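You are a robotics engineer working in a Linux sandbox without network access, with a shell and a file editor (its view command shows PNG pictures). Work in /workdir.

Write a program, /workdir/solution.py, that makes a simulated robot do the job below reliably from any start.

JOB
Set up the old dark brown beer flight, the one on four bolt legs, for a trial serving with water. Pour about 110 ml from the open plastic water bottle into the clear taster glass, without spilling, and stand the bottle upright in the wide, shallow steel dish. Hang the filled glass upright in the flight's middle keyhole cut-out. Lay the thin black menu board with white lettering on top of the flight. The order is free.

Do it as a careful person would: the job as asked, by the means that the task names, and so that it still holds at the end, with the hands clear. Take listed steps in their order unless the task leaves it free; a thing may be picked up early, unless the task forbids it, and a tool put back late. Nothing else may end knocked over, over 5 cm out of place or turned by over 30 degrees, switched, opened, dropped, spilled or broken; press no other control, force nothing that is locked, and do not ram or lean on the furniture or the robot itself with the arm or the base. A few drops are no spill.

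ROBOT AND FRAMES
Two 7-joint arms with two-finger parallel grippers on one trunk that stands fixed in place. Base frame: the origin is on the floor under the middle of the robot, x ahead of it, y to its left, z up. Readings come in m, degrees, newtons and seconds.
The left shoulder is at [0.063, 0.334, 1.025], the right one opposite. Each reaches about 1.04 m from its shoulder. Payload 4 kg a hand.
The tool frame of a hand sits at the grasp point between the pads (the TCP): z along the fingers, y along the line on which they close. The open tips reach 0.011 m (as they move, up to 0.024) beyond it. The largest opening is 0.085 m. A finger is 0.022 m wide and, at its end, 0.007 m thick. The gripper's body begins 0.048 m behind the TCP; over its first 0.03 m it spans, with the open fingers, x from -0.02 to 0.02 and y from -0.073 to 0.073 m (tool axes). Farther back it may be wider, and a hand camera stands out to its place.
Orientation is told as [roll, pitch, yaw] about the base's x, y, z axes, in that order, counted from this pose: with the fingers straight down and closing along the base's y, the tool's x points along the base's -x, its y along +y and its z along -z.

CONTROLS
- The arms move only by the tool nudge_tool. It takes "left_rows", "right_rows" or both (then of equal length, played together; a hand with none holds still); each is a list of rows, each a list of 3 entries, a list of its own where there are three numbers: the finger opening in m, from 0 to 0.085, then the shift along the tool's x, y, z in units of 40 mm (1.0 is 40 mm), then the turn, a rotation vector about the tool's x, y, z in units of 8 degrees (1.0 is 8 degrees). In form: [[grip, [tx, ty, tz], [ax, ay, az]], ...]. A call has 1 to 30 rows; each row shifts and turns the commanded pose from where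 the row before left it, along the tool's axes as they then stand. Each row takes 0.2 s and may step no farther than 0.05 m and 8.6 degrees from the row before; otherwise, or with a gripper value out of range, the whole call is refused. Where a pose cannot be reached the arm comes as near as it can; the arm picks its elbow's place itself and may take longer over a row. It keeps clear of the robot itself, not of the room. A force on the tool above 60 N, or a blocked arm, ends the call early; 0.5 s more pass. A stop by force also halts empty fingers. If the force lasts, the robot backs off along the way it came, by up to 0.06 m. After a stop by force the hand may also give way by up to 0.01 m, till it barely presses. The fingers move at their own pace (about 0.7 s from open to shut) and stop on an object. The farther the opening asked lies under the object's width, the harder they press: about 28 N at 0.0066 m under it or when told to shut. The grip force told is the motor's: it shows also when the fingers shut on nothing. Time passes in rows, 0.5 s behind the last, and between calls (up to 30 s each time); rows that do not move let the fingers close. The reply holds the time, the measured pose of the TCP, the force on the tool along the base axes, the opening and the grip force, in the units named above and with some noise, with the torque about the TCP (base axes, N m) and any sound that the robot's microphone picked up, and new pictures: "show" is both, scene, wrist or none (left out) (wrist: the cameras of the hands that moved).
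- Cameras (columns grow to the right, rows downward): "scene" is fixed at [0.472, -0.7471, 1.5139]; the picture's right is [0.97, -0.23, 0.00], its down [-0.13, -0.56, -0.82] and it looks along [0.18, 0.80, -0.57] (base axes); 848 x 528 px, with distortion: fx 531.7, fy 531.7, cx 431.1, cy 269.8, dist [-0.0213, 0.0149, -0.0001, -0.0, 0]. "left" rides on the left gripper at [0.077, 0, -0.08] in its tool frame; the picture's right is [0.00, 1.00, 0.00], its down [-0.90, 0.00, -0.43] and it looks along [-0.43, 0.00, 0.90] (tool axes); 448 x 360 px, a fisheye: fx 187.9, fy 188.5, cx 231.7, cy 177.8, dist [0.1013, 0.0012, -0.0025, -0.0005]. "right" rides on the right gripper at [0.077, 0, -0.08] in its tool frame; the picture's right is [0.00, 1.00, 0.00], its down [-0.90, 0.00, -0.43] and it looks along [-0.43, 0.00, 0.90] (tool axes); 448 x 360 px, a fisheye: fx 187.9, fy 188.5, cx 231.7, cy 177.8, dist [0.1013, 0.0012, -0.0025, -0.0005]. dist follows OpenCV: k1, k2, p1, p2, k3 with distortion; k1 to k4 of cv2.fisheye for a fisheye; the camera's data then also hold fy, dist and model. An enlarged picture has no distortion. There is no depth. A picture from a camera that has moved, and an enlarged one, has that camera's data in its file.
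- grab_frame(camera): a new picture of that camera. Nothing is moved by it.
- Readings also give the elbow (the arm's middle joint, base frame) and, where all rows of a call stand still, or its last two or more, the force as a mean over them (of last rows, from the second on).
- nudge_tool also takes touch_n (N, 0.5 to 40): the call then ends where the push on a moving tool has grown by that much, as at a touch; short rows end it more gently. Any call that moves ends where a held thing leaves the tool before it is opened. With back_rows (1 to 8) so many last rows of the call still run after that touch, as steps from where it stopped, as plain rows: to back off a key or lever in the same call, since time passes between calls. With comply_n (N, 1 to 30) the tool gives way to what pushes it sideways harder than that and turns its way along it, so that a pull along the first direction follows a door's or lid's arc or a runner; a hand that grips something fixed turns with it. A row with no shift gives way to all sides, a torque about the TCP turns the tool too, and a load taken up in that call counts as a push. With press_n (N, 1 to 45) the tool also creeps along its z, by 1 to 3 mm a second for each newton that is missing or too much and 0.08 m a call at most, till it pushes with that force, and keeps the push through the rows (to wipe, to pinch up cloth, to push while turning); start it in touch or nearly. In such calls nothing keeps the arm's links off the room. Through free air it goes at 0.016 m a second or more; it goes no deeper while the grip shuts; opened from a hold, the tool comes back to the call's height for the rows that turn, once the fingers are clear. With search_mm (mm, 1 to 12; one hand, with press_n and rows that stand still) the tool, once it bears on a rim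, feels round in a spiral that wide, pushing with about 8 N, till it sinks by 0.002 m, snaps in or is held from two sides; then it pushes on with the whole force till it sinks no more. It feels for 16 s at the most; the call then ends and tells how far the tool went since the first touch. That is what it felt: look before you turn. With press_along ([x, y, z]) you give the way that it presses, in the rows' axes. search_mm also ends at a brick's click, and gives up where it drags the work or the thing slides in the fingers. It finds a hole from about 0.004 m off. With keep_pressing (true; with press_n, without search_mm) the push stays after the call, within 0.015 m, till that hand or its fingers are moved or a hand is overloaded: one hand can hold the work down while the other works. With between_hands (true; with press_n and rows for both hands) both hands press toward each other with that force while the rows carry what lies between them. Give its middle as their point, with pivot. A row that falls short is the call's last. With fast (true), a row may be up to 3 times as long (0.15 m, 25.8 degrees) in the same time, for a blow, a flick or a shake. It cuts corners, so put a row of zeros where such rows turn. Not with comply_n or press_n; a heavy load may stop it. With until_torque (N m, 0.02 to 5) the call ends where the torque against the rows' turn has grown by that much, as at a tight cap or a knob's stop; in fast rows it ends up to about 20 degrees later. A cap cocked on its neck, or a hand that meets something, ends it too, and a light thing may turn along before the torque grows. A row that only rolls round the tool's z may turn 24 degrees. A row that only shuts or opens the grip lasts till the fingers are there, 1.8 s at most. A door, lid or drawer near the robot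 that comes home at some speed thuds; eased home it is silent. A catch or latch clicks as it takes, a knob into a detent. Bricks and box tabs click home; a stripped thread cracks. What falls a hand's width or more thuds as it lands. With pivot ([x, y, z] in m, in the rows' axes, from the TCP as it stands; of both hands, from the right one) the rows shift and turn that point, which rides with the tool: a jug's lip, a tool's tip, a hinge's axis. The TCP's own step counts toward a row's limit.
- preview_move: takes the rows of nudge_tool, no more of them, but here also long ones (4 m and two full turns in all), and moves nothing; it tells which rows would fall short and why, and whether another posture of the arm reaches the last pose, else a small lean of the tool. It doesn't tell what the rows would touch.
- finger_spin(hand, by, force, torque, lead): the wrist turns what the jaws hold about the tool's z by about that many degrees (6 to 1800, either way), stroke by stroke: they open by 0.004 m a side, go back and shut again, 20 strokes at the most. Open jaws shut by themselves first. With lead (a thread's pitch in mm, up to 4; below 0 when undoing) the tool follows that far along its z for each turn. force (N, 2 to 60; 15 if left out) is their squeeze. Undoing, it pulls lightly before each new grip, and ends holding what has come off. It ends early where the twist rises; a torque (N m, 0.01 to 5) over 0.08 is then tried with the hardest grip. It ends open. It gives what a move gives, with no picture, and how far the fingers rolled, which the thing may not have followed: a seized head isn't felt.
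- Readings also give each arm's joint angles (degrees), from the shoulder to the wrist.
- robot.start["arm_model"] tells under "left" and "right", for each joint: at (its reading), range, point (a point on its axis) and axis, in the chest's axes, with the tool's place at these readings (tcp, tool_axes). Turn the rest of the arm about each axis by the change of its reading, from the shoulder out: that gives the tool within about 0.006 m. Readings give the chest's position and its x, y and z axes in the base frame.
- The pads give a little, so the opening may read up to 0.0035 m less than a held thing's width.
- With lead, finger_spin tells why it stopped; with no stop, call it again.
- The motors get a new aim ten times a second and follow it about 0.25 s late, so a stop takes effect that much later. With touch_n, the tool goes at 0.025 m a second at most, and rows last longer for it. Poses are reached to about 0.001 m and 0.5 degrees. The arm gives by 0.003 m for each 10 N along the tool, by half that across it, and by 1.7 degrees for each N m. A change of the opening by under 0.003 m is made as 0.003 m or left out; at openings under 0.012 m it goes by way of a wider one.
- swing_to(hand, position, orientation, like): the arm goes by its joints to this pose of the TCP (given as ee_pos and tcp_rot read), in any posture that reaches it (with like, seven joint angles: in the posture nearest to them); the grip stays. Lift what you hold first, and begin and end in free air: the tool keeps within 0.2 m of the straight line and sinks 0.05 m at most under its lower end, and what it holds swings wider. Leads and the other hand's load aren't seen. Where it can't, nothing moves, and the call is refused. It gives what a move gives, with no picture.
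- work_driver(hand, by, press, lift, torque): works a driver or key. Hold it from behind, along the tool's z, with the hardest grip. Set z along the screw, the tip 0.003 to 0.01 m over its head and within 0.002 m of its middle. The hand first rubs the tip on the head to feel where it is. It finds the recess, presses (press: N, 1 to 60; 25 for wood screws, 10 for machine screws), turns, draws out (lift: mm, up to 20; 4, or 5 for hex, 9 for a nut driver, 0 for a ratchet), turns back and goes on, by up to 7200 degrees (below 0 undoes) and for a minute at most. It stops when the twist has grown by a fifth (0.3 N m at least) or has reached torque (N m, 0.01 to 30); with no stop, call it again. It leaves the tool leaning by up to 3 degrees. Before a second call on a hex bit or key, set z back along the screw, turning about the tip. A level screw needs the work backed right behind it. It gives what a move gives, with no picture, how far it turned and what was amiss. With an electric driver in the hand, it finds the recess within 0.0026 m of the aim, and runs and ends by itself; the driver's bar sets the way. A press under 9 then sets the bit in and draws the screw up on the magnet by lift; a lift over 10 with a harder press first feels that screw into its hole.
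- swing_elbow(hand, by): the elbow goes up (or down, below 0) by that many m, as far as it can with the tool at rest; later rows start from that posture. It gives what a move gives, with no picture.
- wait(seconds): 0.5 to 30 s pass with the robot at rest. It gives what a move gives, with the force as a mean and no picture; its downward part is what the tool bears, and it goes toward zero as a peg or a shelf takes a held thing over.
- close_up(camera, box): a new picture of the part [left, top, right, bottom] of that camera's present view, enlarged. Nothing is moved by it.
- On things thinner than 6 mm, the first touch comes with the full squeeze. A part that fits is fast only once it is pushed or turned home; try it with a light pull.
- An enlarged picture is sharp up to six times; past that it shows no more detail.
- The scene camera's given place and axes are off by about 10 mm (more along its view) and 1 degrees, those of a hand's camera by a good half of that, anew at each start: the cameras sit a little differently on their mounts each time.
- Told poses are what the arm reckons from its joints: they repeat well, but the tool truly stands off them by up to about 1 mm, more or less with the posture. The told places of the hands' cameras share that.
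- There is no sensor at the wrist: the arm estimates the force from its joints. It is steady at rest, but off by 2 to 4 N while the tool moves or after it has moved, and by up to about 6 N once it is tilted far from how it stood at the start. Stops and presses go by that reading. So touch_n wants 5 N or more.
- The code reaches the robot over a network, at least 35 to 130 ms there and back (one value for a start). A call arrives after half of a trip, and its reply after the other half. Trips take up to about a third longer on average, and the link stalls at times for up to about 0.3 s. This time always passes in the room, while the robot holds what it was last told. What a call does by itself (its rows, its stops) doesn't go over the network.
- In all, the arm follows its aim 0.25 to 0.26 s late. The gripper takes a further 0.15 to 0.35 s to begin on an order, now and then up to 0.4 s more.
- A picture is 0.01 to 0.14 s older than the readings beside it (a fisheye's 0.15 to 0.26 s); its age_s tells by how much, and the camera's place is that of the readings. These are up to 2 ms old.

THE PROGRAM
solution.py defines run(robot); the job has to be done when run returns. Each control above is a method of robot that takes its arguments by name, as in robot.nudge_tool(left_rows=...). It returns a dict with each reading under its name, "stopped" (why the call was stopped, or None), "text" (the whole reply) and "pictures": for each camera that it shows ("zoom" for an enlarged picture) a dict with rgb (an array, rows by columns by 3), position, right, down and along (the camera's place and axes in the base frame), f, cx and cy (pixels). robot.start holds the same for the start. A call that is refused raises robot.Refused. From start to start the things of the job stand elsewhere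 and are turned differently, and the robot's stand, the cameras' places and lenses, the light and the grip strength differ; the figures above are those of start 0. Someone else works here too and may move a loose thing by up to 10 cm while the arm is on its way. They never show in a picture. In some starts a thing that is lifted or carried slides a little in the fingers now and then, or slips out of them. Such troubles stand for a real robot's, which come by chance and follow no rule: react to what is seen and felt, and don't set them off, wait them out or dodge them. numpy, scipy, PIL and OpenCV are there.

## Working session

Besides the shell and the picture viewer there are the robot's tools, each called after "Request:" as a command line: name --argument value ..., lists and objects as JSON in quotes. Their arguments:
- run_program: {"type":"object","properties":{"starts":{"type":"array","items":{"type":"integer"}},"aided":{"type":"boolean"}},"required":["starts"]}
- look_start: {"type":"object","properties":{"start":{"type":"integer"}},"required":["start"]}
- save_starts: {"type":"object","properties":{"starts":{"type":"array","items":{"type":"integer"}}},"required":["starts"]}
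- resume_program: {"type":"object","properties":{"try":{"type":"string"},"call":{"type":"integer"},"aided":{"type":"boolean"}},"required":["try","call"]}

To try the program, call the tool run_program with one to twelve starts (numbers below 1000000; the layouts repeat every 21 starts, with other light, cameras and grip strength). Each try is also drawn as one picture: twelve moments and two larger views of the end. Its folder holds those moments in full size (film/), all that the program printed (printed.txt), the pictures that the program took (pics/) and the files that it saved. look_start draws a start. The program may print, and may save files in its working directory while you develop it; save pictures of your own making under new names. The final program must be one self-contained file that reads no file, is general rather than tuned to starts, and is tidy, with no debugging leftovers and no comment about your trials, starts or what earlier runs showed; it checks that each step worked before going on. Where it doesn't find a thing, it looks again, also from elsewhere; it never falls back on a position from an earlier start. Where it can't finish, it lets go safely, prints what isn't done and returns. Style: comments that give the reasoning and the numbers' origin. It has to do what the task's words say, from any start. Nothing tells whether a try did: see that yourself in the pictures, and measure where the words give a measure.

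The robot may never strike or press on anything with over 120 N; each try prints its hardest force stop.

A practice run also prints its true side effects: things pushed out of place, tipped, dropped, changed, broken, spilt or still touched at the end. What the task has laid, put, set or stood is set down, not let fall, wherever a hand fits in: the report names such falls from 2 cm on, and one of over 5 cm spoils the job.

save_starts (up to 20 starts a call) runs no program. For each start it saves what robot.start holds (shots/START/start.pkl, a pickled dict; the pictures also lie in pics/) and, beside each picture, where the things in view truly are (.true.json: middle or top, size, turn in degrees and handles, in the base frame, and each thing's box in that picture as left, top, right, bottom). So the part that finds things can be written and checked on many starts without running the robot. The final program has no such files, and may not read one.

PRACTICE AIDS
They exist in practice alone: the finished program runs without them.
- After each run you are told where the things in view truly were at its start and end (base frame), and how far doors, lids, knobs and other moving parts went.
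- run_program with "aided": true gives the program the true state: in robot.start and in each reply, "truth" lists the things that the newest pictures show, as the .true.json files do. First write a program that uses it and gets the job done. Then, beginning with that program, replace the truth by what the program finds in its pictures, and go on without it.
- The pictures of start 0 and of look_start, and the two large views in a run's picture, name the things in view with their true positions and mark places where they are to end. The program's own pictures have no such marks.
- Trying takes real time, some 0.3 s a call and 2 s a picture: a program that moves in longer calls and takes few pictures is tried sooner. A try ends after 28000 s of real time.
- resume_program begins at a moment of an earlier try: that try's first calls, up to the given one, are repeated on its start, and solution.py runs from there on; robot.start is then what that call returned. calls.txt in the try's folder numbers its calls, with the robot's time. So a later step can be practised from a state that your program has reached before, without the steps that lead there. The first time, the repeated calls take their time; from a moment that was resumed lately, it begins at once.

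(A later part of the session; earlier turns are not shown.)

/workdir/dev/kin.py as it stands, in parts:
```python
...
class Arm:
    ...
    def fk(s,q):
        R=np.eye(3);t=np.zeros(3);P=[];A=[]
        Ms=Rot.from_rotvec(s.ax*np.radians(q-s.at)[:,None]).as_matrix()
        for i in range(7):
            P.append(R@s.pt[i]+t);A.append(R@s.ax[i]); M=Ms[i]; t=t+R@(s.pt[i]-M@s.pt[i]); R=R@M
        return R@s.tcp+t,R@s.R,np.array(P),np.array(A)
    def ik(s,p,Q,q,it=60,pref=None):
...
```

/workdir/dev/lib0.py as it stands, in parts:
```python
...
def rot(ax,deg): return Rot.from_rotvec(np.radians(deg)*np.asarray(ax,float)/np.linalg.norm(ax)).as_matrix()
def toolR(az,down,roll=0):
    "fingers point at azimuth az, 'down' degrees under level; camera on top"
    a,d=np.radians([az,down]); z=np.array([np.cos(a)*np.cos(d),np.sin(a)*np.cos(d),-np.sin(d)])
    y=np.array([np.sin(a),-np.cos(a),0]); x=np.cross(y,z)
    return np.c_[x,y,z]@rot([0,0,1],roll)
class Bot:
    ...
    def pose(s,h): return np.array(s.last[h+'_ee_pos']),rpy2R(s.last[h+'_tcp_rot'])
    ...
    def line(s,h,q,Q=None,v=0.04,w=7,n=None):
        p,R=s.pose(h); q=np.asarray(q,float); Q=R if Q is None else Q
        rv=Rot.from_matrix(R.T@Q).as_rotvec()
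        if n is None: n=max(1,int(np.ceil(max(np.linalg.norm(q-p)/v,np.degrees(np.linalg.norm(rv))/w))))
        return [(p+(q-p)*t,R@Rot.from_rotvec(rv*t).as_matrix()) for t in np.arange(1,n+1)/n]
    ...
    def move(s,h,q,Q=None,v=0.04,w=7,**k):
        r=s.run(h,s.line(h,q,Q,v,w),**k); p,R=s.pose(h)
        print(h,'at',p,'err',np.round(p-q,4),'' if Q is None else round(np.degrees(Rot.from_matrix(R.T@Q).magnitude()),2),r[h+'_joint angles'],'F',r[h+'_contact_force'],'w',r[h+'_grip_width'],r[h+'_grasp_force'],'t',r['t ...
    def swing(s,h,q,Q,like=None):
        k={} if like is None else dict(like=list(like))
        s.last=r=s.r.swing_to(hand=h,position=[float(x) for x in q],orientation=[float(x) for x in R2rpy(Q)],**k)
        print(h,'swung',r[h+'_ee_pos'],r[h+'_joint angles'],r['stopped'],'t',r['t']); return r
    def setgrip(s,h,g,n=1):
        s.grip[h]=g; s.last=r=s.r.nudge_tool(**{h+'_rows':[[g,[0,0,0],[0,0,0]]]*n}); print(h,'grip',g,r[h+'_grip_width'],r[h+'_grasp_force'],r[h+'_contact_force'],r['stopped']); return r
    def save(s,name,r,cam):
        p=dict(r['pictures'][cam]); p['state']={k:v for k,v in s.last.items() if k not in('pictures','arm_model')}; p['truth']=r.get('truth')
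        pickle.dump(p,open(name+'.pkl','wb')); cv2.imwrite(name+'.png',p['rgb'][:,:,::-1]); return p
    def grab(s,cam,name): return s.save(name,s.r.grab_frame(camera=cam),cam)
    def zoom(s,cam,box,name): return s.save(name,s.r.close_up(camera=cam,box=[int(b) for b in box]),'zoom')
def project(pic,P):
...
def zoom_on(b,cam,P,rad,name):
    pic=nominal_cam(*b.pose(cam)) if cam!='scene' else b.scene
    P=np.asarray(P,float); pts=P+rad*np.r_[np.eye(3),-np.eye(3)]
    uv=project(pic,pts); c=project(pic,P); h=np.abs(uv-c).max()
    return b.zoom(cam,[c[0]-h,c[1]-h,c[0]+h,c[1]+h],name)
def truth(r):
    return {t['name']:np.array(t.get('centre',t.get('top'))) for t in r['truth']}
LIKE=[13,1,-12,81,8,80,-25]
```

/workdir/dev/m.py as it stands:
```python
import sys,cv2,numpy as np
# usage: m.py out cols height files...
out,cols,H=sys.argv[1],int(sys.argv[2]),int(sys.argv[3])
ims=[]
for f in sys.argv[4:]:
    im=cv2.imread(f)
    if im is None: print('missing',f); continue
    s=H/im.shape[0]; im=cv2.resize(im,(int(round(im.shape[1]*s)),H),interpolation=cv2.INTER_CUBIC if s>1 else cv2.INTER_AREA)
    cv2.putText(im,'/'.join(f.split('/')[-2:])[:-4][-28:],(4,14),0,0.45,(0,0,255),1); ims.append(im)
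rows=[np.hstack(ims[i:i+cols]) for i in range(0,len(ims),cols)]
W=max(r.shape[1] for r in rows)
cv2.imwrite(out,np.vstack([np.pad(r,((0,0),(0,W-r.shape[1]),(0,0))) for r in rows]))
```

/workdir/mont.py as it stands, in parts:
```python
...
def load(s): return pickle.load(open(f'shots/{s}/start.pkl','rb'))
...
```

View /workdir/pics/a.png

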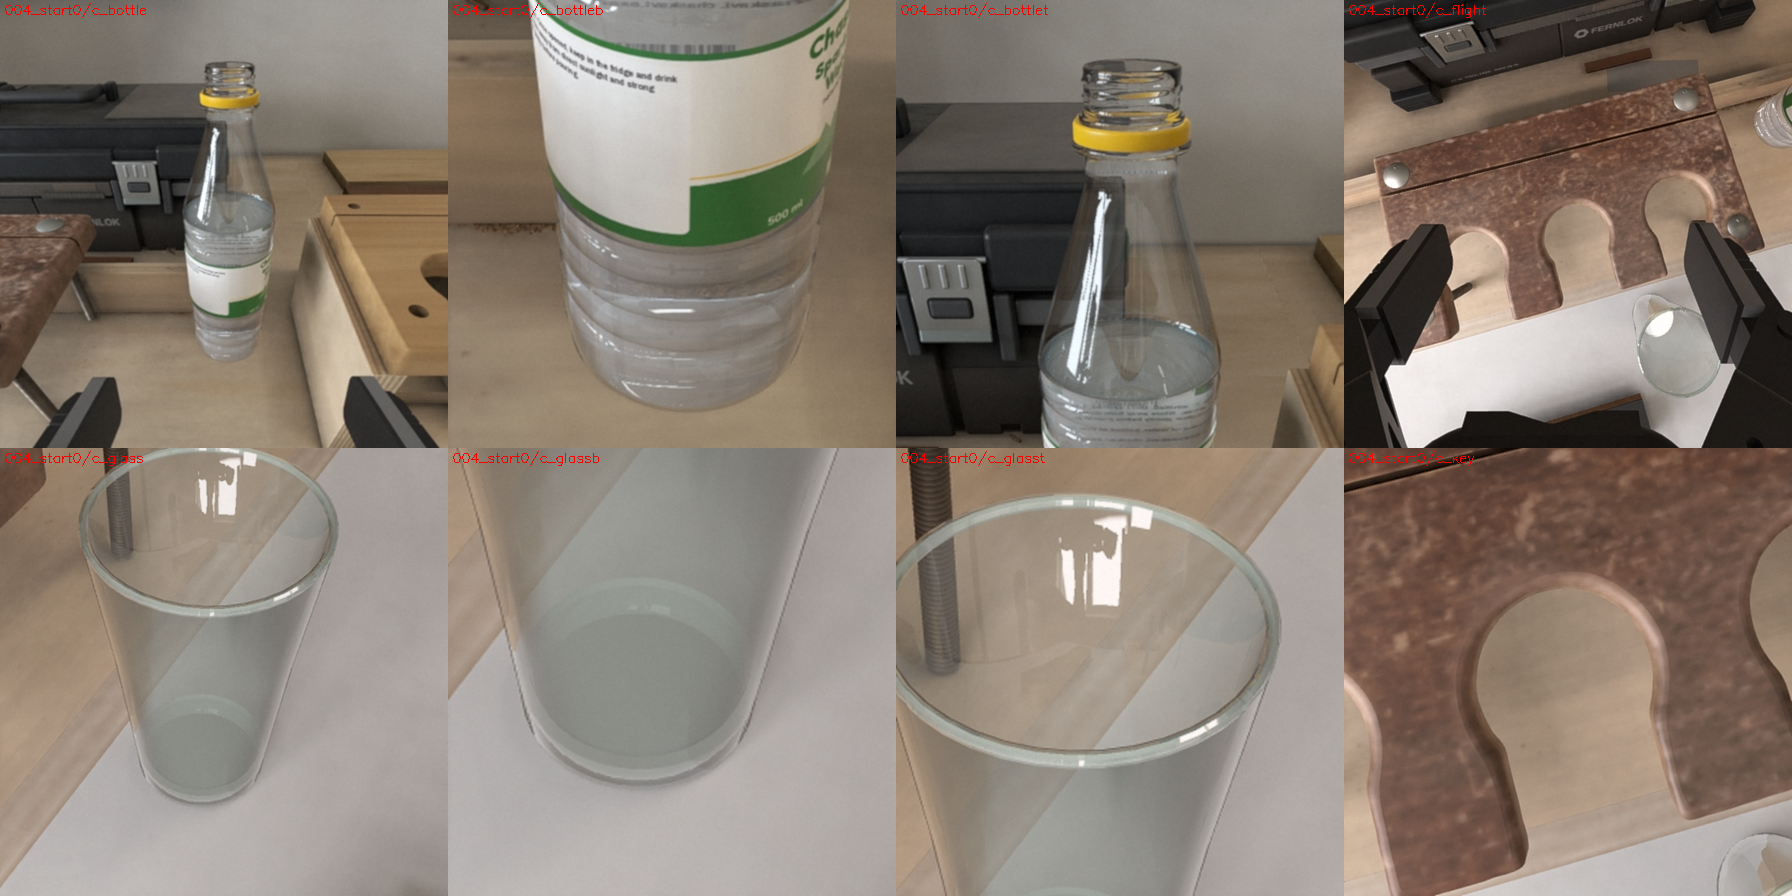

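View /workdir/pics/b.png

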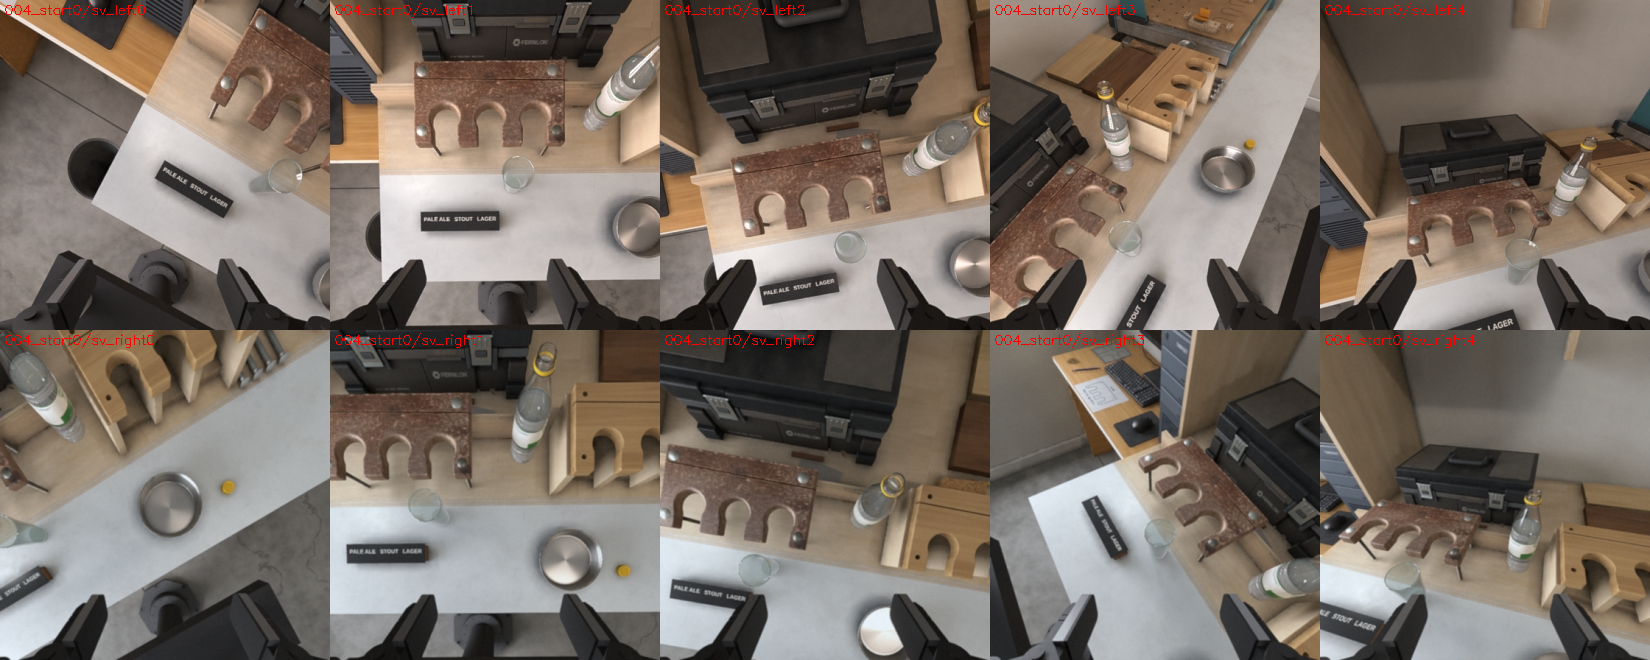

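```bash
cd /workdir; cat > dev/cal0.py <<'E'
import numpy as np,pickle,cv2,glob,sys,itertools
from lib0 import *
from scipy.optimize import least_squares
np.set_printoptions(precision=4,suppress=True,linewidth=150)
def feats(p):
    g=cv2.cvtColor(p['rgb'],cv2.COLOR_RGB2GRAY); g=cv2.createCLAHE(2.0,(4,4)).apply(g)
    k,d=cv2.SIFT_create(contrastThreshold=0.015,enable_precise_upscale=True).detectAndCompute(g,None)
    d=np.sqrt(d/d.sum(1,keepdims=True))
    uv=np.array([x.pt for x in k]); r=np.c_[(uv[:,0]-p['cx'])/p['f'],(uv[:,1]-p['cy'])/p['f'],np.ones(len(uv))]
    return r/np.linalg.norm(r,axis=1)[:,None],d
def axes(p):
    u,_,v=np.linalg.svd(np.c_[p['right'],p['down'],p['along']]); return u@v
def calib(pics,hands):
    F=[feats(p) for p in pics]; I=[];J=[];A=[];B=[]
    for i,j in itertools.combinations(range(len(pics)),2):
        m=[a for a,b in cv2.BFMatcher().knnMatch(F[i][1],F[j][1],2) if a.distance<0.8*b.distance]
        for a in m: I.append(i);J.append(j);A.append(F[i][0][a.queryIdx]);B.append(F[j][0][a.trainIdx])
    I,J,A,B=map(np.array,(I,J,A,B)); hands=np.array(hands)
    Rs=np.array([axes(p) for p in pics]); Ps=np.array([p['position'] for p in pics])
    def res(x,full=False):
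        x=x.reshape(-1,6)[hands]; R=Rs@Rot.from_rotvec(x[:,3:]).as_matrix(); P=Ps+np.einsum('nij,nj->ni',Rs,x[:,:3])
        a=np.einsum('nij,nj->ni',R[I],A); b=np.einsum('nij,nj->ni',R[J],B); t=P[J]-P[I]
        n=np.cross(a,b); e=(n*t).sum(1)/np.sqrt((np.cross(t,a)**2).sum(1)+(np.cross(t,b)**2).sum(1))
        if not full: return e
        nn=(n*n).sum(1); s=(np.cross(t,b)*n).sum(1)/nn; u=(np.cross(t,a)*n).sum(1)/nn
        return e,P[I]+a*s[:,None],np.minimum(s,u),np.sqrt(nn)
    nh=hands.max()+1; x=np.zeros(6*nh); sig=np.tile([.005]*3+[.009]*3,nh)
    for thr in(0.04,0.01,0.004):
        e,X,d,par=res(x,True); ok=(abs(e)<thr)&(d>0.15)&(d<1.5)&(par>0.1)&(X[:,2]>0.8)
        r=least_squares(lambda x:np.r_[res(x)[ok]/(thr/4),x/sig],x,loss='cauchy',x_scale=sig); x=r.x
    e,X,d,par=res(x,True)
    z=X[ok&(par>0.25),2]; z=z[abs(z-.86)<.02]
    print('n',len(e),ok.sum(),'rms',np.std(e[ok]),'bench',np.median(z),len(z))
    sd=np.sqrt(np.diag(np.linalg.inv(r.jac.T@r.jac)))
    print(x.reshape(-1,6)*([1000]*3+[57.3]*3),'\nsd',sd.reshape(-1,6)*([1000]*3+[57.3]*3))
    return x.reshape(-1,6)
def fix(p,x):
    p=dict(p); R=axes(p); p['position']=p['position']+R@x[:3]; R=R@Rot.from_rotvec(x[3:]).as_matrix(); p['right'],p['down'],p['along']=R.T; return p
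if __name__=='__main__':
    D=sys.argv[1]; L=[pickle.load(open(f,'rb')) for f in sorted(glob.glob(D+'/sv_left*.pkl'))]; R=[pickle.load(open(f,'rb')) for f in sorted(glob.glob(D+'/sv_right*.pkl'))]
    print(L[0]['f'],L[0]['cx'],L[0]['cy'])
    calib(L,[0]*len(L)); calib(R,[0]*len(R)); x=calib(L+R,[0]*len(L)+[1]*len(R)); np.save(D+'/cal.npy',x)
E
cd dev; time python3 cal0.py ../runs/004_start0
```

```text
226.3 223.1 313.8
n 1627 823 rms 0.0016398717890948947 bench 0.8650021985083334 31
[[ 4.1924  0.867  -2.4298 -1.2347  0.4489  0.1957]] 
sd [[0.2975 0.4687 0.4512 0.0516 0.0282 0.0294]]
n 1462 608 rms 0.001656354168068313 bench 0.870057382982681 23
[[  1.6828  -2.0767 -11.9989  -0.0551  -0.5344  -0.7808]] 
sd [[0.4596 0.5196 0.6116 0.0551 0.0467 0.0362]]
n 5553 2787 rms 0.0018010517332036657 bench 0.8649837192382198 132
[[ 1.5651  1.3077 -5.3968 -0.9983  0.3847  0.1514]
 [ 3.4426  0.1748 -0.0097 -0.4851 -0.6523 -0.4148]] 
sd [[0.3019 0.2796 0.2697 0.0331 0.0312 0.0236]
 [0.3684 0.2935 0.3062 0.0389 0.0349 0.0212]]
real	0m7.056s
user	0m11.156s
sys	0m0.704s
```

```bash
cd /workdir/dev; cat > t1.py <<'E'
from kin import *
import re
np.set_printoptions(precision=1,suppress=True)
st=pickle.load(open('../shots/0/start.pkl','rb')); L=Arm(st,'left')
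seq=[([0.42,0.2,1.2],toolR(30,70)),([0.5,0.1,1.2],toolR(0,65)),([0.66,0.1,1.2],toolR(-10,65)),([0.55,0.1,1.17],toolR(-60,45)),([0.55,0.15,1.13],toolR(-15,25)),([.45,.25,1.2],toolR(0,65)),([.753,.1,1.13],toolR(-15,55)),([.584,.174,1.1],toolR(-60,30))]
Q=[np.array(eval(re.findall(r'\[[^\]]*,[^\]]*\]',l)[0 if ' at ' in l else 1])) for l in open('../runs/004_start0/printed.txt') if l.startswith('left')]
for k,(p,R) in enumerate(seq):
    q=Q[k]; p0,R0_,_,_=L.fk(q); rv=Rot.from_matrix(R0_.T@R).as_rotvec()
    for t in np.linspace(0,1,21)[1:]: q,e,el=L.ik(p0+(p-p0)*t,R0_@Rot.from_rotvec(rv*t).as_matrix(),q,it=3)
    print(q,Q[k+1], 1000*(L.fk(Q[k+1])[0]-p))
E
python3 t1.py
cd ..; cat > solution.py <<'E'
import sys,os,time
sys.path.insert(0,'/workdir/dev')
from lib0 import *
from kin import Arm
def run(robot):
    b=Bot(robot); b.scene=robot.start['pictures']['scene']; T=truth(robot.start)
    A={h:Arm(robot.start,h) for h in('left','right')}
    nl=np.array([0,10,0,90,0,50,0.])
    def go(h,p,R): b.swing(h,p,R,A[h].ik(np.array(p),R,nl,pref=nl)[0])
    box=[100,20,364,240]
    for h,s in(('left',1),('right',-1)):
        b.zoom(h,[100,100,364,320],f'sv_{h}s')
        b.swing(h,[0.42,0.25*s,1.2],toolR(0,70),LIKE)
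    for h,s in(('left',1),('right',-1)):
        for i,(p,R) in enumerate([([0.42,0.2*s,1.2],toolR(30*s,70)),([0.5,0.1*s,1.2],toolR(0,65)),([0.66,0.1*s,1.2],toolR(-10*s,65)),([0.55,0.1*s,1.17],toolR(-60*s,45)),([0.55,0.15*s,1.13],toolR(-15*s,25))]):
            if h=='left': b.move(h,p,R)
            else: go(h,p,R)
            if i in(1,3): b.zoom(h,box,f'early_{h}{i}')
            b.last=robot.wait(seconds=0.5); b.zoom(h,box,f'sv_{h}{i}')
        go(h,[0.45,0.25*s,1.2],toolR(0,65))
E
```

```text
[ 17.3   2.5 -17.8  79.3  18.8  89.6 -63.7] [ 16.9   2.4 -18.4  79.5  19.1  89.4 -64.1] [ 0.1 -0.3 -0.1]
[ 19.1  11.4 -22.8  71.7  20.8  78.8 -41.4] [ 19.3  11.4 -22.4  71.6  20.4  78.9 -41.1] [-0.6 -0.2 -0.2]
[ 15.   32.2 -21.9  41.3  20.4  84.4 -19.1] [ 15.3  32.2 -20.9  41.3  19.8  84.4 -18.9] [ 0.7  1.5 -1. ]
[-33.5  16.  -52.   88.1 -23.8  51.1  56.3] [-37.6  17.5 -58.4  88.5 -20.1  49.6  53.4] [-0.2  0.1  0.1]
[ -72.6  -16.9  -79.7  125.9 -125.7   17.7  115. ] [-60.3   7.7 -90.5 125.7 -56.8 -20.2  55.9] [-0.2  0.4 -0.3]
[ -70.6   18.9 -113.6   87.5 -146.1  -80.9  138.9] [ -69.7   19.3 -113.6   87.5 -145.5  -81.2  138.2] [ 0.1 -0.9 -0.2]
[  -3.9   46.6  -66.3   51.8 -120.5  -70.4  150.5] [  -4.4   47.2  -68.3   51.9 -119.1  -71.1  150. ] [-1.3 -0.7  0.3]
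[ -50.5   77.2 -118.2  103.  -110.3  -53.5  173. ] [ -45.2   84.2 -127.5  103.4 -101.2  -64.7  174.8] [ 0.4 -0.7  0.5]
```

Request:
run_program --starts '[0]' --aided true

```text
start 0: the program ran to its end; ended at 66 s after 40 calls; force stops 0; side effects: none; picture: runs/005_start0/film.png
truly, at the start (base frame, m): water bottle middle [0.812, -0.17, 0.966], turned -21.0 degrees; taster glass middle [0.644, 0.044, 0.913], turned 162.0 degrees; steel parts dish middle [0.53, -0.278, 0.881], turned -9.0 degrees; old beer flight second keyhole top [0.752, 0.1, 0.906], turned -90.0 degrees; menu board middle [0.55, 0.18, 0.881], turned -90.0 degrees; old beer flight middle [0.783, 0.1, 0.959], turned -90.0 degrees; cherry offcut middle [0.55, 0.18, 0.87], turned -90.0 degrees; work light button middle [0.66, 0.418, 1.153], slid to -0.0 (shut 0.0, open 0.002)
truly, at the end (base frame, m): water bottle middle [0.812, -0.17, 0.966], turned -21.0 degrees; taster glass middle [0.644, 0.044, 0.913], turned 162.0 degrees; steel parts dish middle [0.53, -0.278, 0.881], turned -9.0 degrees; old beer flight second keyhole top [0.752, 0.1, 0.906], turned -90.0 degrees; menu board middle [0.55, 0.18, 0.881], turned -90.0 degrees; old beer flight middle [0.783, 0.1, 0.959], turned -90.0 degrees; cherry offcut middle [0.55, 0.18, 0.87], turned -90.0 degrees; lid middle [0.5, -0.43, 0.866], turned -90.0 degrees; grimy carriage bolt middle [0.727, 0.235, 0.917], turned -90.0 degrees; oak flight board middle [0.78, -0.4, 0.975], turned -90.0 degrees; small-headed carriage bolt middle [0.725, -0.033, 0.917], turned -90.0 degrees
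truly, parts that move: work light button slides from 0 (shut) to 2 (open) mm: -0 at the start, -0 to -0 on the way, -0 at the end; first toolbox latch turns from 0 (shut) to 80 (open) degrees: -0 at the start, -0 to -0 on the way, -0 at the end; second toolbox latch turns from 0 (shut) to 80 (open) degrees: -0 at the start, -0 to -0 on the way, -0 at the end; toolbox handle turns from 0 (shut) to 90 (open) degrees: -0 at the start, -0 to -0 on the way, -0 at the end; top tool drawer slides from 0 (shut) to 360 (open) mm: 0 at the start, 0 to 0 on the way, 0 at the end
left swung [0.42, 0.2501, 1.2] [9.6, -5.9, -6.5, 87.1, 4.9, 79.5, -16.2] None t 9.0
right swung [0.4199, -0.2503, 1.2003] [9.0, -5.8, -6.9, 87.0, 4.8, 79.7, -15.9] None t 17.9
left at [0.4201 0.1996 1.1999] err [ 0.0001 -0.0004 -0.0001] 0.19 [16.7, 2.4, -18.5, 79.4, 18.9, 89.4, -63.7] F [-2.1, -0.1, 0.1] w 0.0851 0.0 t 19.4
left at [0.5006 0.0999 1.1995] err [ 0.0006 -0.0001 -0.0005] 0.4 [19.4, 11.7, -22.5, 71.3, 20.8, 79.2, -41.6] F [0.2, -2.3, 0.0] w 0.0851 0.1 t 22.3
left at [0.6595 0.0997 1.2005] err [-0.0005 -0.0003  0.0005] 0.38 [15.2, 32.0, -21.3, 41.6, 20.0, 84.2, -18.7] F [-1.3, -2.0, -0.1] w 0.0851 0.0 t 24.9
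left at [0.5496 0.0986 1.1713] err [-0.0004 -0.0014  0.0013] 0.24 [-36.8, 17.4, -57.8, 87.9, -19.8, 50.2, 52.8] F [0.0, -1.5, -0.6] w 0.0851 0.1 t 28.2
left at [0.5503 0.1498 1.1297] err [ 0.0003 -0.0002 -0.0003] 0.23 [-58.3, 7.8, -88.9, 126.1, -54.8, -21.3, 53.5] F [-0.9, 0.0, 1.0] w 0.0851 0.1 t 31.8
left swung [0.4499, 0.2499, 1.2001] [5.3, -5.5, -9.8, 88.6, 5.6, 72.7, -15.6] None t 38.4
right swung [0.4203, -0.1996, 1.1998] [17.2, 2.6, -18.0, 79.2, 19.0, 89.7, -63.9] None t 41.6
right swung [0.5006, -0.1002, 1.2003] [29.3, 10.5, -9.1, 71.9, 17.0, 78.0, -38.4] None t 45.0
right swung [0.6599, -0.1003, 1.1997] [22.9, 30.8, -1.6, 41.8, 6.8, 83.2, -13.7] None t 48.3
right swung [0.5502, -0.1004, 1.1704] [-9.3, 11.0, -18.7, 88.7, -37.5, 56.3, 66.1] None t 54.2
right swung [0.55, -0.1504, 1.1301] [-67.9, -5.2, -85.9, 126.0, -3.2, -10.5, -2.8] None t 59.8
right swung [0.45, -0.2501, 1.1997] [3.0, -5.5, -11.7, 88.6, 5.1, 72.5, -15.3] None t 65.9
```

```bash
cd /workdir/dev; cat > t2.py <<'E'
from cal0 import *
D='../runs/005_start0/'
for n in('left1','left3','right1','right3'):
    a,b=[pickle.load(open(D+k+n+'.pkl','rb')) for k in('early_','sv_')]
    g=[cv2.cvtColor(p['rgb'],cv2.COLOR_RGB2GRAY) for p in(a,b)]
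    pts=cv2.goodFeaturesToTrack(g[0][:330],200,0.02,8); q,s,_=cv2.calcOpticalFlowPyrLK(g[0],g[1],pts,None)
    print(n,np.median((q-pts)[:,0],0),a['position']-b['position'],a['along']-b['along'],a['age_s'])
E
python3 t2.py; python3 cal0.py ../runs/005_start0
```

```text
left1 [0.2022 0.1457] [ 0.0003 -0.0004 -0.0003] [-0.0008  0.0009  0.    ] 0.242
left3 [-2.1645 -0.4606] [-0.0003 -0.0004  0.0001] [0.0027 0.0006 0.0003] 0.216
right1 [2.9886 0.1595] [0.0001 0.0002 0.0002] [-0.0003 -0.001   0.    ] 0.181
right3 [ 0.1267 -0.1748] [-0.0002  0.      0.0002] [0.0005 0.0001 0.0001] 0.184
226.3 223.1 313.8
n 1947 924 rms 0.0012703098427838658 bench 0.8610757972435636 55
[[ 6.9751  4.2209  1.9129 -0.4739 -0.1458  0.2492]] 
sd [[0.2027 0.2794 0.3295 0.0327 0.0228 0.0227]]
n 1835 823 rms 0.0011499910644433584 bench 0.8611563104923352 51
[[-2.2796 -0.4596  1.7696 -0.5239 -0.0957  0.3375]] 
sd [[0.2903 0.2466 0.2789 0.0242 0.0329 0.0215]]
n 6676 3373 rms 0.0011553842661993386 bench 0.8613347419343604 216
[[ 7.1164  2.2714 -0.2774 -0.5983 -0.1442  0.3672]
 [-2.0049  0.6157  3.1713 -0.4776 -0.1466  0.3103]] 
sd [[0.1491 0.1621 0.1491 0.0185 0.0168 0.0133]
 [0.1689 0.1435 0.1327 0.0163 0.0187 0.0136]]
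```

```bash
cd /workdir; python3 - <<'E'
s=open('dev/lib0.py').read()
s=s.replace("""    return b.zoom(cam,[c[0]-h,c[1]-h,c[0]+h,c[1]+h],name)""","""    W,H=(848,528) if cam=='scene' else (448,360)
    return b.zoom(cam,np.clip([c[0]-h,c[1]-h,c[0]+h,c[1]+h],0,[W,H,W,H]),name)""")
open('dev/lib0.py','w').write(s)
E
cat > solution.py <<'E'
import sys,os,time
sys.path.insert(0,'/workdir/dev')
from lib0 import *
from kin import Arm
def run(robot):
    b=Bot(robot); b.scene=robot.start['pictures']['scene']; T=truth(robot.start)
    B,G,D,F,M=[T[k] for k in('water bottle','taster glass','steel parts dish','old beer flight','menu board')]
    A={h:Arm(robot.start,h) for h in('left','right')}
    nl=np.array([0,10,0,90,0,50,0.])
    def go(h,p,R): b.swing(h,p,R,A[h].ik(np.array(p),R,nl,pref=nl)[0])
    def w(t=0.5): b.last=robot.wait(seconds=t)
    for h,s in(('left',1),('right',-1)):
        b.swing(h,[0.42,0.25*s,1.2],toolR(0,70),LIKE)
    h='left'
    b.move(h,[F[0]-0.1,F[1],1.15],toolR(-15,62)); w(); zoom_on(b,h,F,0.17,'c_flight'); zoom_on(b,h,F+[-0.02,0,0],0.07,'c_key'); b.zoom(h,[120,150,340,330],'fing_left')
    go(h,[G[0]-0.07,G[1]+0.15,1.08],toolR(-65,30))
    b.move(h,[G[0]-0.07,G[1]+0.15,0.96],toolR(-65,20)); w(); zoom_on(b,h,G,0.075,'c_glass'); zoom_on(b,h,G+[0,0,-0.035],0.035,'c_glassb'); zoom_on(b,h,G+[0,0,0.045],0.042,'c_glasst')
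    h='right'
    go(h,[B[0]-0.17,B[1],1.1],toolR(5,25))
    R=toolR(5,20); P=np.array([B[0],B[1],0.985]); b.move(h,P-0.12*R[:,2],R); w(); zoom_on(b,h,B,0.12,'c_bottle'); zoom_on(b,h,B+[0,0,0.065],0.055,'c_bottlet'); b.zoom(h,[120,150,340,330],'fing_right')
    p,R_=b.pose('right'); zoom_on(b,'scene',p-0.1*R_[:,2],0.15,'c_grips')
    b.move(h,P,R,v=0.025); w(); b.grab(h,'r_pre')
    for g in(0.062,0.057,0.05,0.04): b.setgrip(h,g,3)
    b.setgrip(h,0.05,3)
    r=robot.wait(seconds=2); print(r['right_mean force']); b.grab(h,'r_grip'); zoom_on(b,'scene',P,0.15,'c_grips2')
    b.move(h,P+[0,0,0.14],R,v=0.02); r=robot.wait(seconds=2); print(r['right_mean force'],[t for t in robot.grab_frame(camera='scene')['truth'] if 'bottle' in t['name']])
    # bottle frame relative to tool
    Rb=R.T; mouth=R.T@np.array([0,0,1.073-0.985])
    def pour_pose(az,th,lip):
        u=np.array([np.cos(np.radians(az+90)),np.sin(np.radians(az+90)),0]); ax=np.cross([0,0,1],u)
        Q=rot(ax,th)@toolR(az,20); axis=Q@R.T@np.array([0,0,1.]); low=rot(ax,th)@u
        return lip-0.011*low-Q@mouth,Q
    az=10; u=np.array([np.cos(np.radians(az+90)),np.sin(np.radians(az+90)),0])
    lip=lambda th: np.array([G[0],G[1],0.965+np.interp(th,[0,45,65,78],[0.24,0.12,0.055,0.025])])-0.008*u
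    b.move(h,*pour_pose(az,0,lip(0)),v=0.02)
    b.run(h,[pour_pose(az,t,lip(t)) for t in np.arange(3,58,3)]); print(b.last['right_joint angles'])
    th=57
    for th in np.arange(58,80,2.):
        b.run(h,[pour_pose(az,t,lip(t)) for t in(th-1,th)]); zoom_on(b,'left',G+[0,0,0.03],0.1,f'p{th:.0f}a'); w(2); zoom_on(b,'left',G+[0,0,0.03],0.1,f'p{th:.0f}b')
        print(th,b.last['right_mean force'],b.last['right_moment'],b.last['right_tcp_rot'],b.last['right_ee_pos'],b.last.get('sound'),[(t['tilt'],t['centre']) for t in robot.grab_frame(camera='scene')['truth'] if 'bottle' in t['name']])
    b.grab(h,'r_pour'); b.grab('scene','s_pour')
    b.run(h,[pour_pose(az,t,lip(t)) for t in np.arange(76,-1,-4)]); w(2); zoom_on(b,'left',G,0.075,'c_full'); print(b.last['text'])
E
```

```text
(no output)
```

Request:
run_program --starts '[0]' --aided true

```text
start 0: the program ran to its end; ended at 115 s after 96 calls; force stops 0; side effects: glass tipped; water bottle is still touched; picture: runs/006_start0/film.png
truly, at the start (base frame, m): water bottle middle [0.812, -0.17, 0.966], turned -21.0 degrees; taster glass middle [0.644, 0.044, 0.913], turned 162.0 degrees; steel parts dish middle [0.53, -0.278, 0.881], turned -9.0 degrees; old beer flight second keyhole top [0.752, 0.1, 0.906], turned -90.0 degrees; menu board middle [0.55, 0.18, 0.881], turned -90.0 degrees; old beer flight middle [0.783, 0.1, 0.959], turned -90.0 degrees; cherry offcut middle [0.55, 0.18, 0.87], turned -90.0 degrees; work light button middle [0.66, 0.418, 1.153], slid to -0.0 (shut 0.0, open 0.002)
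truly, at the end (base frame, m): water bottle middle [0.648, 0.025, 1.099], turned -15.0 degrees; taster glass middle [0.651, 0.001, 0.887], turned -175.0 degrees; steel parts dish middle [0.53, -0.278, 0.881], turned -9.0 degrees; old beer flight second keyhole top [0.752, 0.1, 0.906], turned -90.0 degrees; menu board middle [0.55, 0.18, 0.881], turned -90.0 degrees; old beer flight middle [0.783, 0.1, 0.959], turned -90.0 degrees; cherry offcut middle [0.55, 0.18, 0.87], turned -90.0 degrees; grimy carriage bolt middle [0.727, 0.235, 0.917], turned -90.0 degrees; small-headed carriage bolt middle [0.725, -0.033, 0.917], turned -90.0 degrees; grimy carriage bolt middle [0.843, 0.233, 0.917], turned -90.0 degrees; top tool drawer middle [0.602, 0.069, 0.713], slid to 0.0 (shut 0.0, open 0.36); grimy carriage bolt middle [0.841, -0.025, 0.917], turned -90.0 degrees; second toolbox latch middle [0.956, -0.072, 0.958], turned to -0.0 degrees (shut 0.0, open 80.0); first toolbox latch middle [0.956, 0.162, 0.958], turned to -0.0 degrees (shut 0.0, open 80.0); sandpaper strip middle [0.913, -0.041, 0.86], its own corners [[0.907, 0.019, 0.86], [0.88, -0.092, 0.86], [0.919, -0.102, 0.861], [0.946, 0.01, 0.86]], 100% lying open; thin walnut strip middle [0.943, -0.005, 0.863], turned -91.0 degrees
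truly, parts that move: work light button slides from 0 (shut) to 2 (open) mm: -0 at the start, -0 to -0 on the way, -0 at the end; first toolbox latch turns from 0 (shut) to 80 (open) degrees: -0 at the start, -0 to -0 on the way, -0 at the end; second toolbox latch turns from 0 (shut) to 80 (open) degrees: -0 at the start, -0 to -0 on the way, -0 at the end; toolbox handle turns from 0 (shut) to 90 (open) degrees: -0 at the start, -0 to -0 on the way, -0 at the end; top tool drawer slides from 0 (shut) to 360 (open) mm: 0 at the start, 0 to 0 on the way, 0 at the end
ottle', 'centre': [0.813, -0.17, 1.105], 'size': [0.064, 0.064, 0.213], 'yaw': -21.0, 'tilt': 0, 'foot_top_z': [0.998, 1.212]}]
right at [0.6484 0.0259 1.1179] err [0.0011 0.0006 0.0009] 0.52 [86.6, 36.2, 64.4, 102.5, -42.8, -5.1, 6.4] F [1.4, -1.7, -1.9] w 0.0608 25.6 t 61.1
[89.8, 68.4, 76.1, 109.4, -33.4, -11.3, 20.6]
58.0 [2.58, -1.3, -0.88] [0.31, 0.62, -0.07] [78.1, 29.7, -103.2] [0.6595, -0.0434, 1.006] None [(58, [0.662, -0.058, 0.996])]
60.0 [2.86, -1.08, -1.38] [0.2, 0.42, -0.11] [78.5, 28.2, -103.0] [0.6594, -0.0442, 1.0017] None [(60, [0.662, -0.059, 0.992])]
62.0 [2.35, -1.85, -2.17] [0.3, 0.37, 0.08] [79.8, 26.3, -102.4] [0.6596, -0.0451, 0.9979] None [(62, [0.663, -0.061, 0.989])]
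64.0 [2.28, -1.25, -1.97] [0.18, 0.33, 0.08] [80.7, 24.0, -102.0] [0.6605, -0.0469, 0.9947] None [(64, [0.664, -0.063, 0.986])]
66.0 [1.39, -1.28, -1.46] [0.27, 0.35, 0.09] [81.1, 22.8, -101.9] [0.6601, -0.0477, 0.9917] None [(66, [0.663, -0.064, 0.984])]
68.0 [1.0, -1.2, -1.78] [0.26, 0.28, 0.0] [82.5, 20.4, -101.4] [0.6606, -0.0484, 0.9906] None [(68, [0.664, -0.065, 0.983])]
70.0 [0.8, -1.9, -0.84] [0.4, 0.37, 0.2] [82.6, 18.9, -101.0] [0.6597, -0.0487, 0.9886] None [(70, [0.663, -0.065, 0.982])]
72.0 [0.61, -1.76, -0.95] [0.3, 0.45, 0.08] [83.8, 16.8, -101.0] [0.6607, -0.0498, 0.9869] None [(72, [0.664, -0.067, 0.981])]
74.0 [1.31, -1.56, -1.63] [0.2, 0.36, 0.07] [84.3, 15.1, -100.4] [0.6605, -0.0503, 0.9854] None [(74, [0.664, -0.067, 0.98])]
76.0 [1.74, -1.08, -2.49] [0.25, 0.1, -0.04] [85.2, 13.0, -100.7] [0.6609, -0.051, 0.9843] None [(76, [0.664, -0.068, 0.98])]
78.0 [2.08, -1.22, -2.79] [0.17, 0.03, -0.01] [85.7, 11.3, -100.6] [0.6602, -0.0501, 0.9822] None [(78, [0.664, -0.067, 0.978])]
t: 114.7
left_ee_pos: [0.5739, 0.1939, 0.9603]
left_tcp_rot: [-0.2, 69.8, 114.9]
left_contact_force: [-0.7, -2.1, 0.3]
left_mean force: [-0.58, -2.06, 0.25]
left_moment: [0.3, -0.02, 0.15]
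left_grip_width: 0.0851
left_grasp_force: 0.2
left_joint angles: [-50.7, 53.1, -50.9, 112.3, -65.2, 34.1, 141.1]
left_elbow: [0.265, 0.5929, 1.2809]
right_ee_pos: [0.6473, 0.0246, 1.1175]
right_tcp_rot: [1.0, 70.2, -169.0]
right_contact_force: [0.8, -1.5, -1.8]
right_mean force: [0.9, -1.55, -1.82]
right_moment: [0.1, 0.42, 0.14]
right_grip_width: 0.0608
right_grasp_force: 25.9
right_joint angles: [86.2, 35.4, 63.3, 103.3, -40.6, -6.3, 5.4]
right_elbow: [0.085, -0.0819, 1.3641]
chest position: [0.0001, -0.0, 1.0248]
chest axes: [[1.0, 0.0, -0.0001], [0.0, 1.0, 0.0], [0.0001, 0.0, 1.0]]
```

```bash
cd /workdir; R=runs/006_start0; cut -c1-200 $R/printed.txt | head -18; python3 dev/m.py pics/a.png 4 400 $R/c_glass.png $R/p58a.png $R/p64b.png $R/r_pour.png $R/c_grips.png $R/s_pour.png $R/r_grip.png
```

```text
left swung [0.4202, 0.2501, 1.1997] [9.9, -5.7, -6.2, 87.0, 4.9, 79.7, -16.1] None t 8.9
right swung [0.4197, -0.2496, 1.1997] [8.6, -6.0, -7.2, 87.3, 4.5, 79.3, -15.9] None t 17.7
left at [0.6824 0.1014 1.1524] err [-0.0006  0.0014  0.0024] 0.48 [16.6, 29.5, -9.8, 54.9, 9.7, 68.0, -10.6] F [-1.2, -2.1, -0.6] w 0.0851 0.1 t 20.8
left swung [0.5737, 0.1938, 1.0795] [-34.7, 24.5, -27.2, 102.7, -61.0, 55.8, 113.1] None t 29.9
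left at [0.5736 0.1943 0.9607] err [-0.0004  0.0003  0.0007] 0.17 [-50.8, 53.1, -50.9, 112.3, -65.2, 34.2, 141.2] F [-0.7, -1.2, 1.7] w 0.0851 0.0 t 31.2
right swung [0.6421, -0.1699, 1.0994] [50.2, 13.5, 31.8, 118.6, -36.6, -16.0, 22.9] None t 38.1
right at [ 0.6992 -0.1796  1.0263] err [-0.0005  0.0002  0.0003] 0.3 [31.6, 28.7, 16.1, 119.1, -15.5, -36.3, 0.9] F [1.0, -1.5, 2.7] w 0.0851 0.0 t 39.5
right at [ 0.813  -0.1712  0.9843] err [ 0.001  -0.0012 -0.0007] 0.22 [24.6, 42.9, 13.6, 99.0, -11.0, -30.3, -2.4] F [1.0, -2.7, 3.0] w 0.0851 0.1 t 42.5
right grip 0.062 0.0632 2.1 [2.1, -3.0, 2.3] None
right grip 0.057 0.0611 17.0 [1.4, -2.5, 2.4] None
right grip 0.05 0.0608 25.5 [2.0, -2.6, 2.9] None
right grip 0.04 0.0608 26.4 [2.0, -2.5, 2.9] None
right grip 0.05 0.0608 25.7 [2.0, -2.5, 2.8] None
[1.91, -2.37, 2.83]
right at [ 0.8127 -0.1702  1.1238] err [ 0.0007 -0.0002 -0.0012] 0.3 [29.2, 30.6, 20.4, 90.8, -14.5, -9.2, 2.6] F [2.1, -1.3, -1.9] w 0.0608 25.7 t 55.3
[2.22, -1.45, -1.99] [{'name': 'water bottle', 'centre': [0.813, -0.17, 1.105], 'size': [0.064, 0.064, 0.213], 'yaw': -21.0, 'tilt': 0, 'foot_top_z': [0.998, 1.212]}]
right at [0.6484 0.0259 1.1179] err [0.0011 0.0006 0.0009] 0.52 [86.6, 36.2, 64.4, 102.5, -42.8, -5.1, 6.4] F [1.4, -1.7, -1.9] w 0.0608 25.6 t 61.1
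[89.8, 68.4, 76.1, 109.4, -33.4, -11.3, 20.6]
```

View /workdir/pics/a.png

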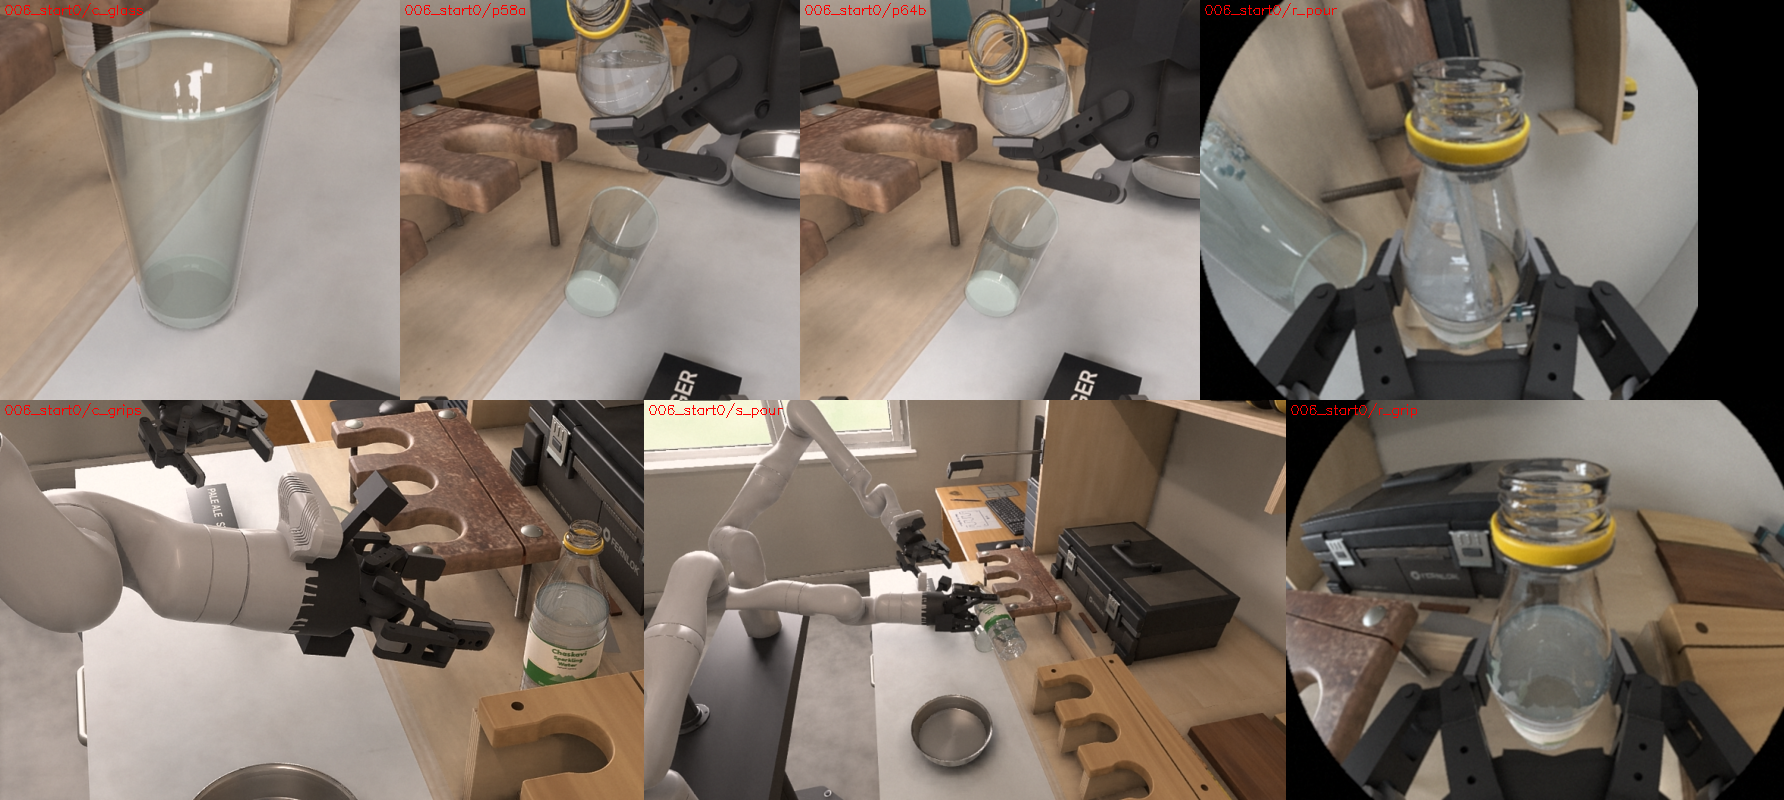

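```bash
cd /workdir/dev; cat > t3.py <<'E'
from cal0 import *
x=np.load('../runs/005_start0/cal.npy')
def L(n,h): return fix(pickle.load(open('../runs/006_start0/'+n+'.pkl','rb')),x[h])
def rect(p,O,U,V,ur,vr,res):
    u=np.arange(*ur,res); v=np.arange(*vr,res)[::-1]; P=O+u[None,:,None]*U+v[:,None,None]*V
    m=project(p,P).astype(np.float32); im=cv2.remap(p['rgb'][:,:,::-1],m[...,0],m[...,1],cv2.INTER_CUBIC)
    for k in np.arange(np.ceil(ur[0]*100),ur[1]*100):
        c=int(round((k/100-ur[0])/res)); cv2.line(im,(c,0),(c,10),(0,0,255)); cv2.putText(im,'%d'%k,(c-6,22),0,.35,(0,0,255))
        for j in np.arange(np.ceil(vr[0]*100),vr[1]*100): im[len(v)-1-int(round((j/100-vr[0])/res)),c]=(0,255,255)
    for k in np.arange(np.ceil(vr[0]*100),vr[1]*100):
        c=len(v)-1-int(round((k/100-vr[0])/res)); cv2.line(im,(0,c),(10,c),(0,0,255)); cv2.putText(im,'%d'%k,(12,c+4),0,.35,(0,0,255))
    return im
if __name__=='__main__':
    cv2.imwrite('../pics/a.png',rect(L('c_flight',0),np.array([.783,.1,.969]),np.array([0,-1,0]),np.array([1,0,0]),(-.165,.165),(-.095,.095),.00025))
    def over(p,C,prof,s=2):
        im=cv2.resize(p['rgb'][:,:,::-1],None,fx=s,fy=s,interpolation=cv2.INTER_CUBIC); a=np.linspace(0,2*np.pi,48,endpoint=False)
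        for z,r in prof:
            for q in project(p,C+np.c_[r*np.cos(a),r*np.sin(a),z+0*a]): cv2.circle(im,tuple(np.round((q+.5)*s*16-8).astype(int)),12,(0,0,255),-1,cv2.LINE_AA,4)
        return im
    G=np.array([.644,.044,.86]); B=np.array([.812,-.17,.86])
    gp=[(0,.021),(0.008,.0195),(.105,.0333),(.105,.0313)]
    bp=[(0,.028),(.05,.032),(.095,.032),(.125,.032),(.15,.027),(.17,.019),(.183,.0135),(.19,.016),(.196,.016),(.213,.0125)]
    cv2.imwrite('../pics/b.png',np.hstack([over(L('c_glass',0),G,gp),over(L('c_bottlet',1),B,bp)]))
E
python3 t3.py
```

```text
(no output)
```

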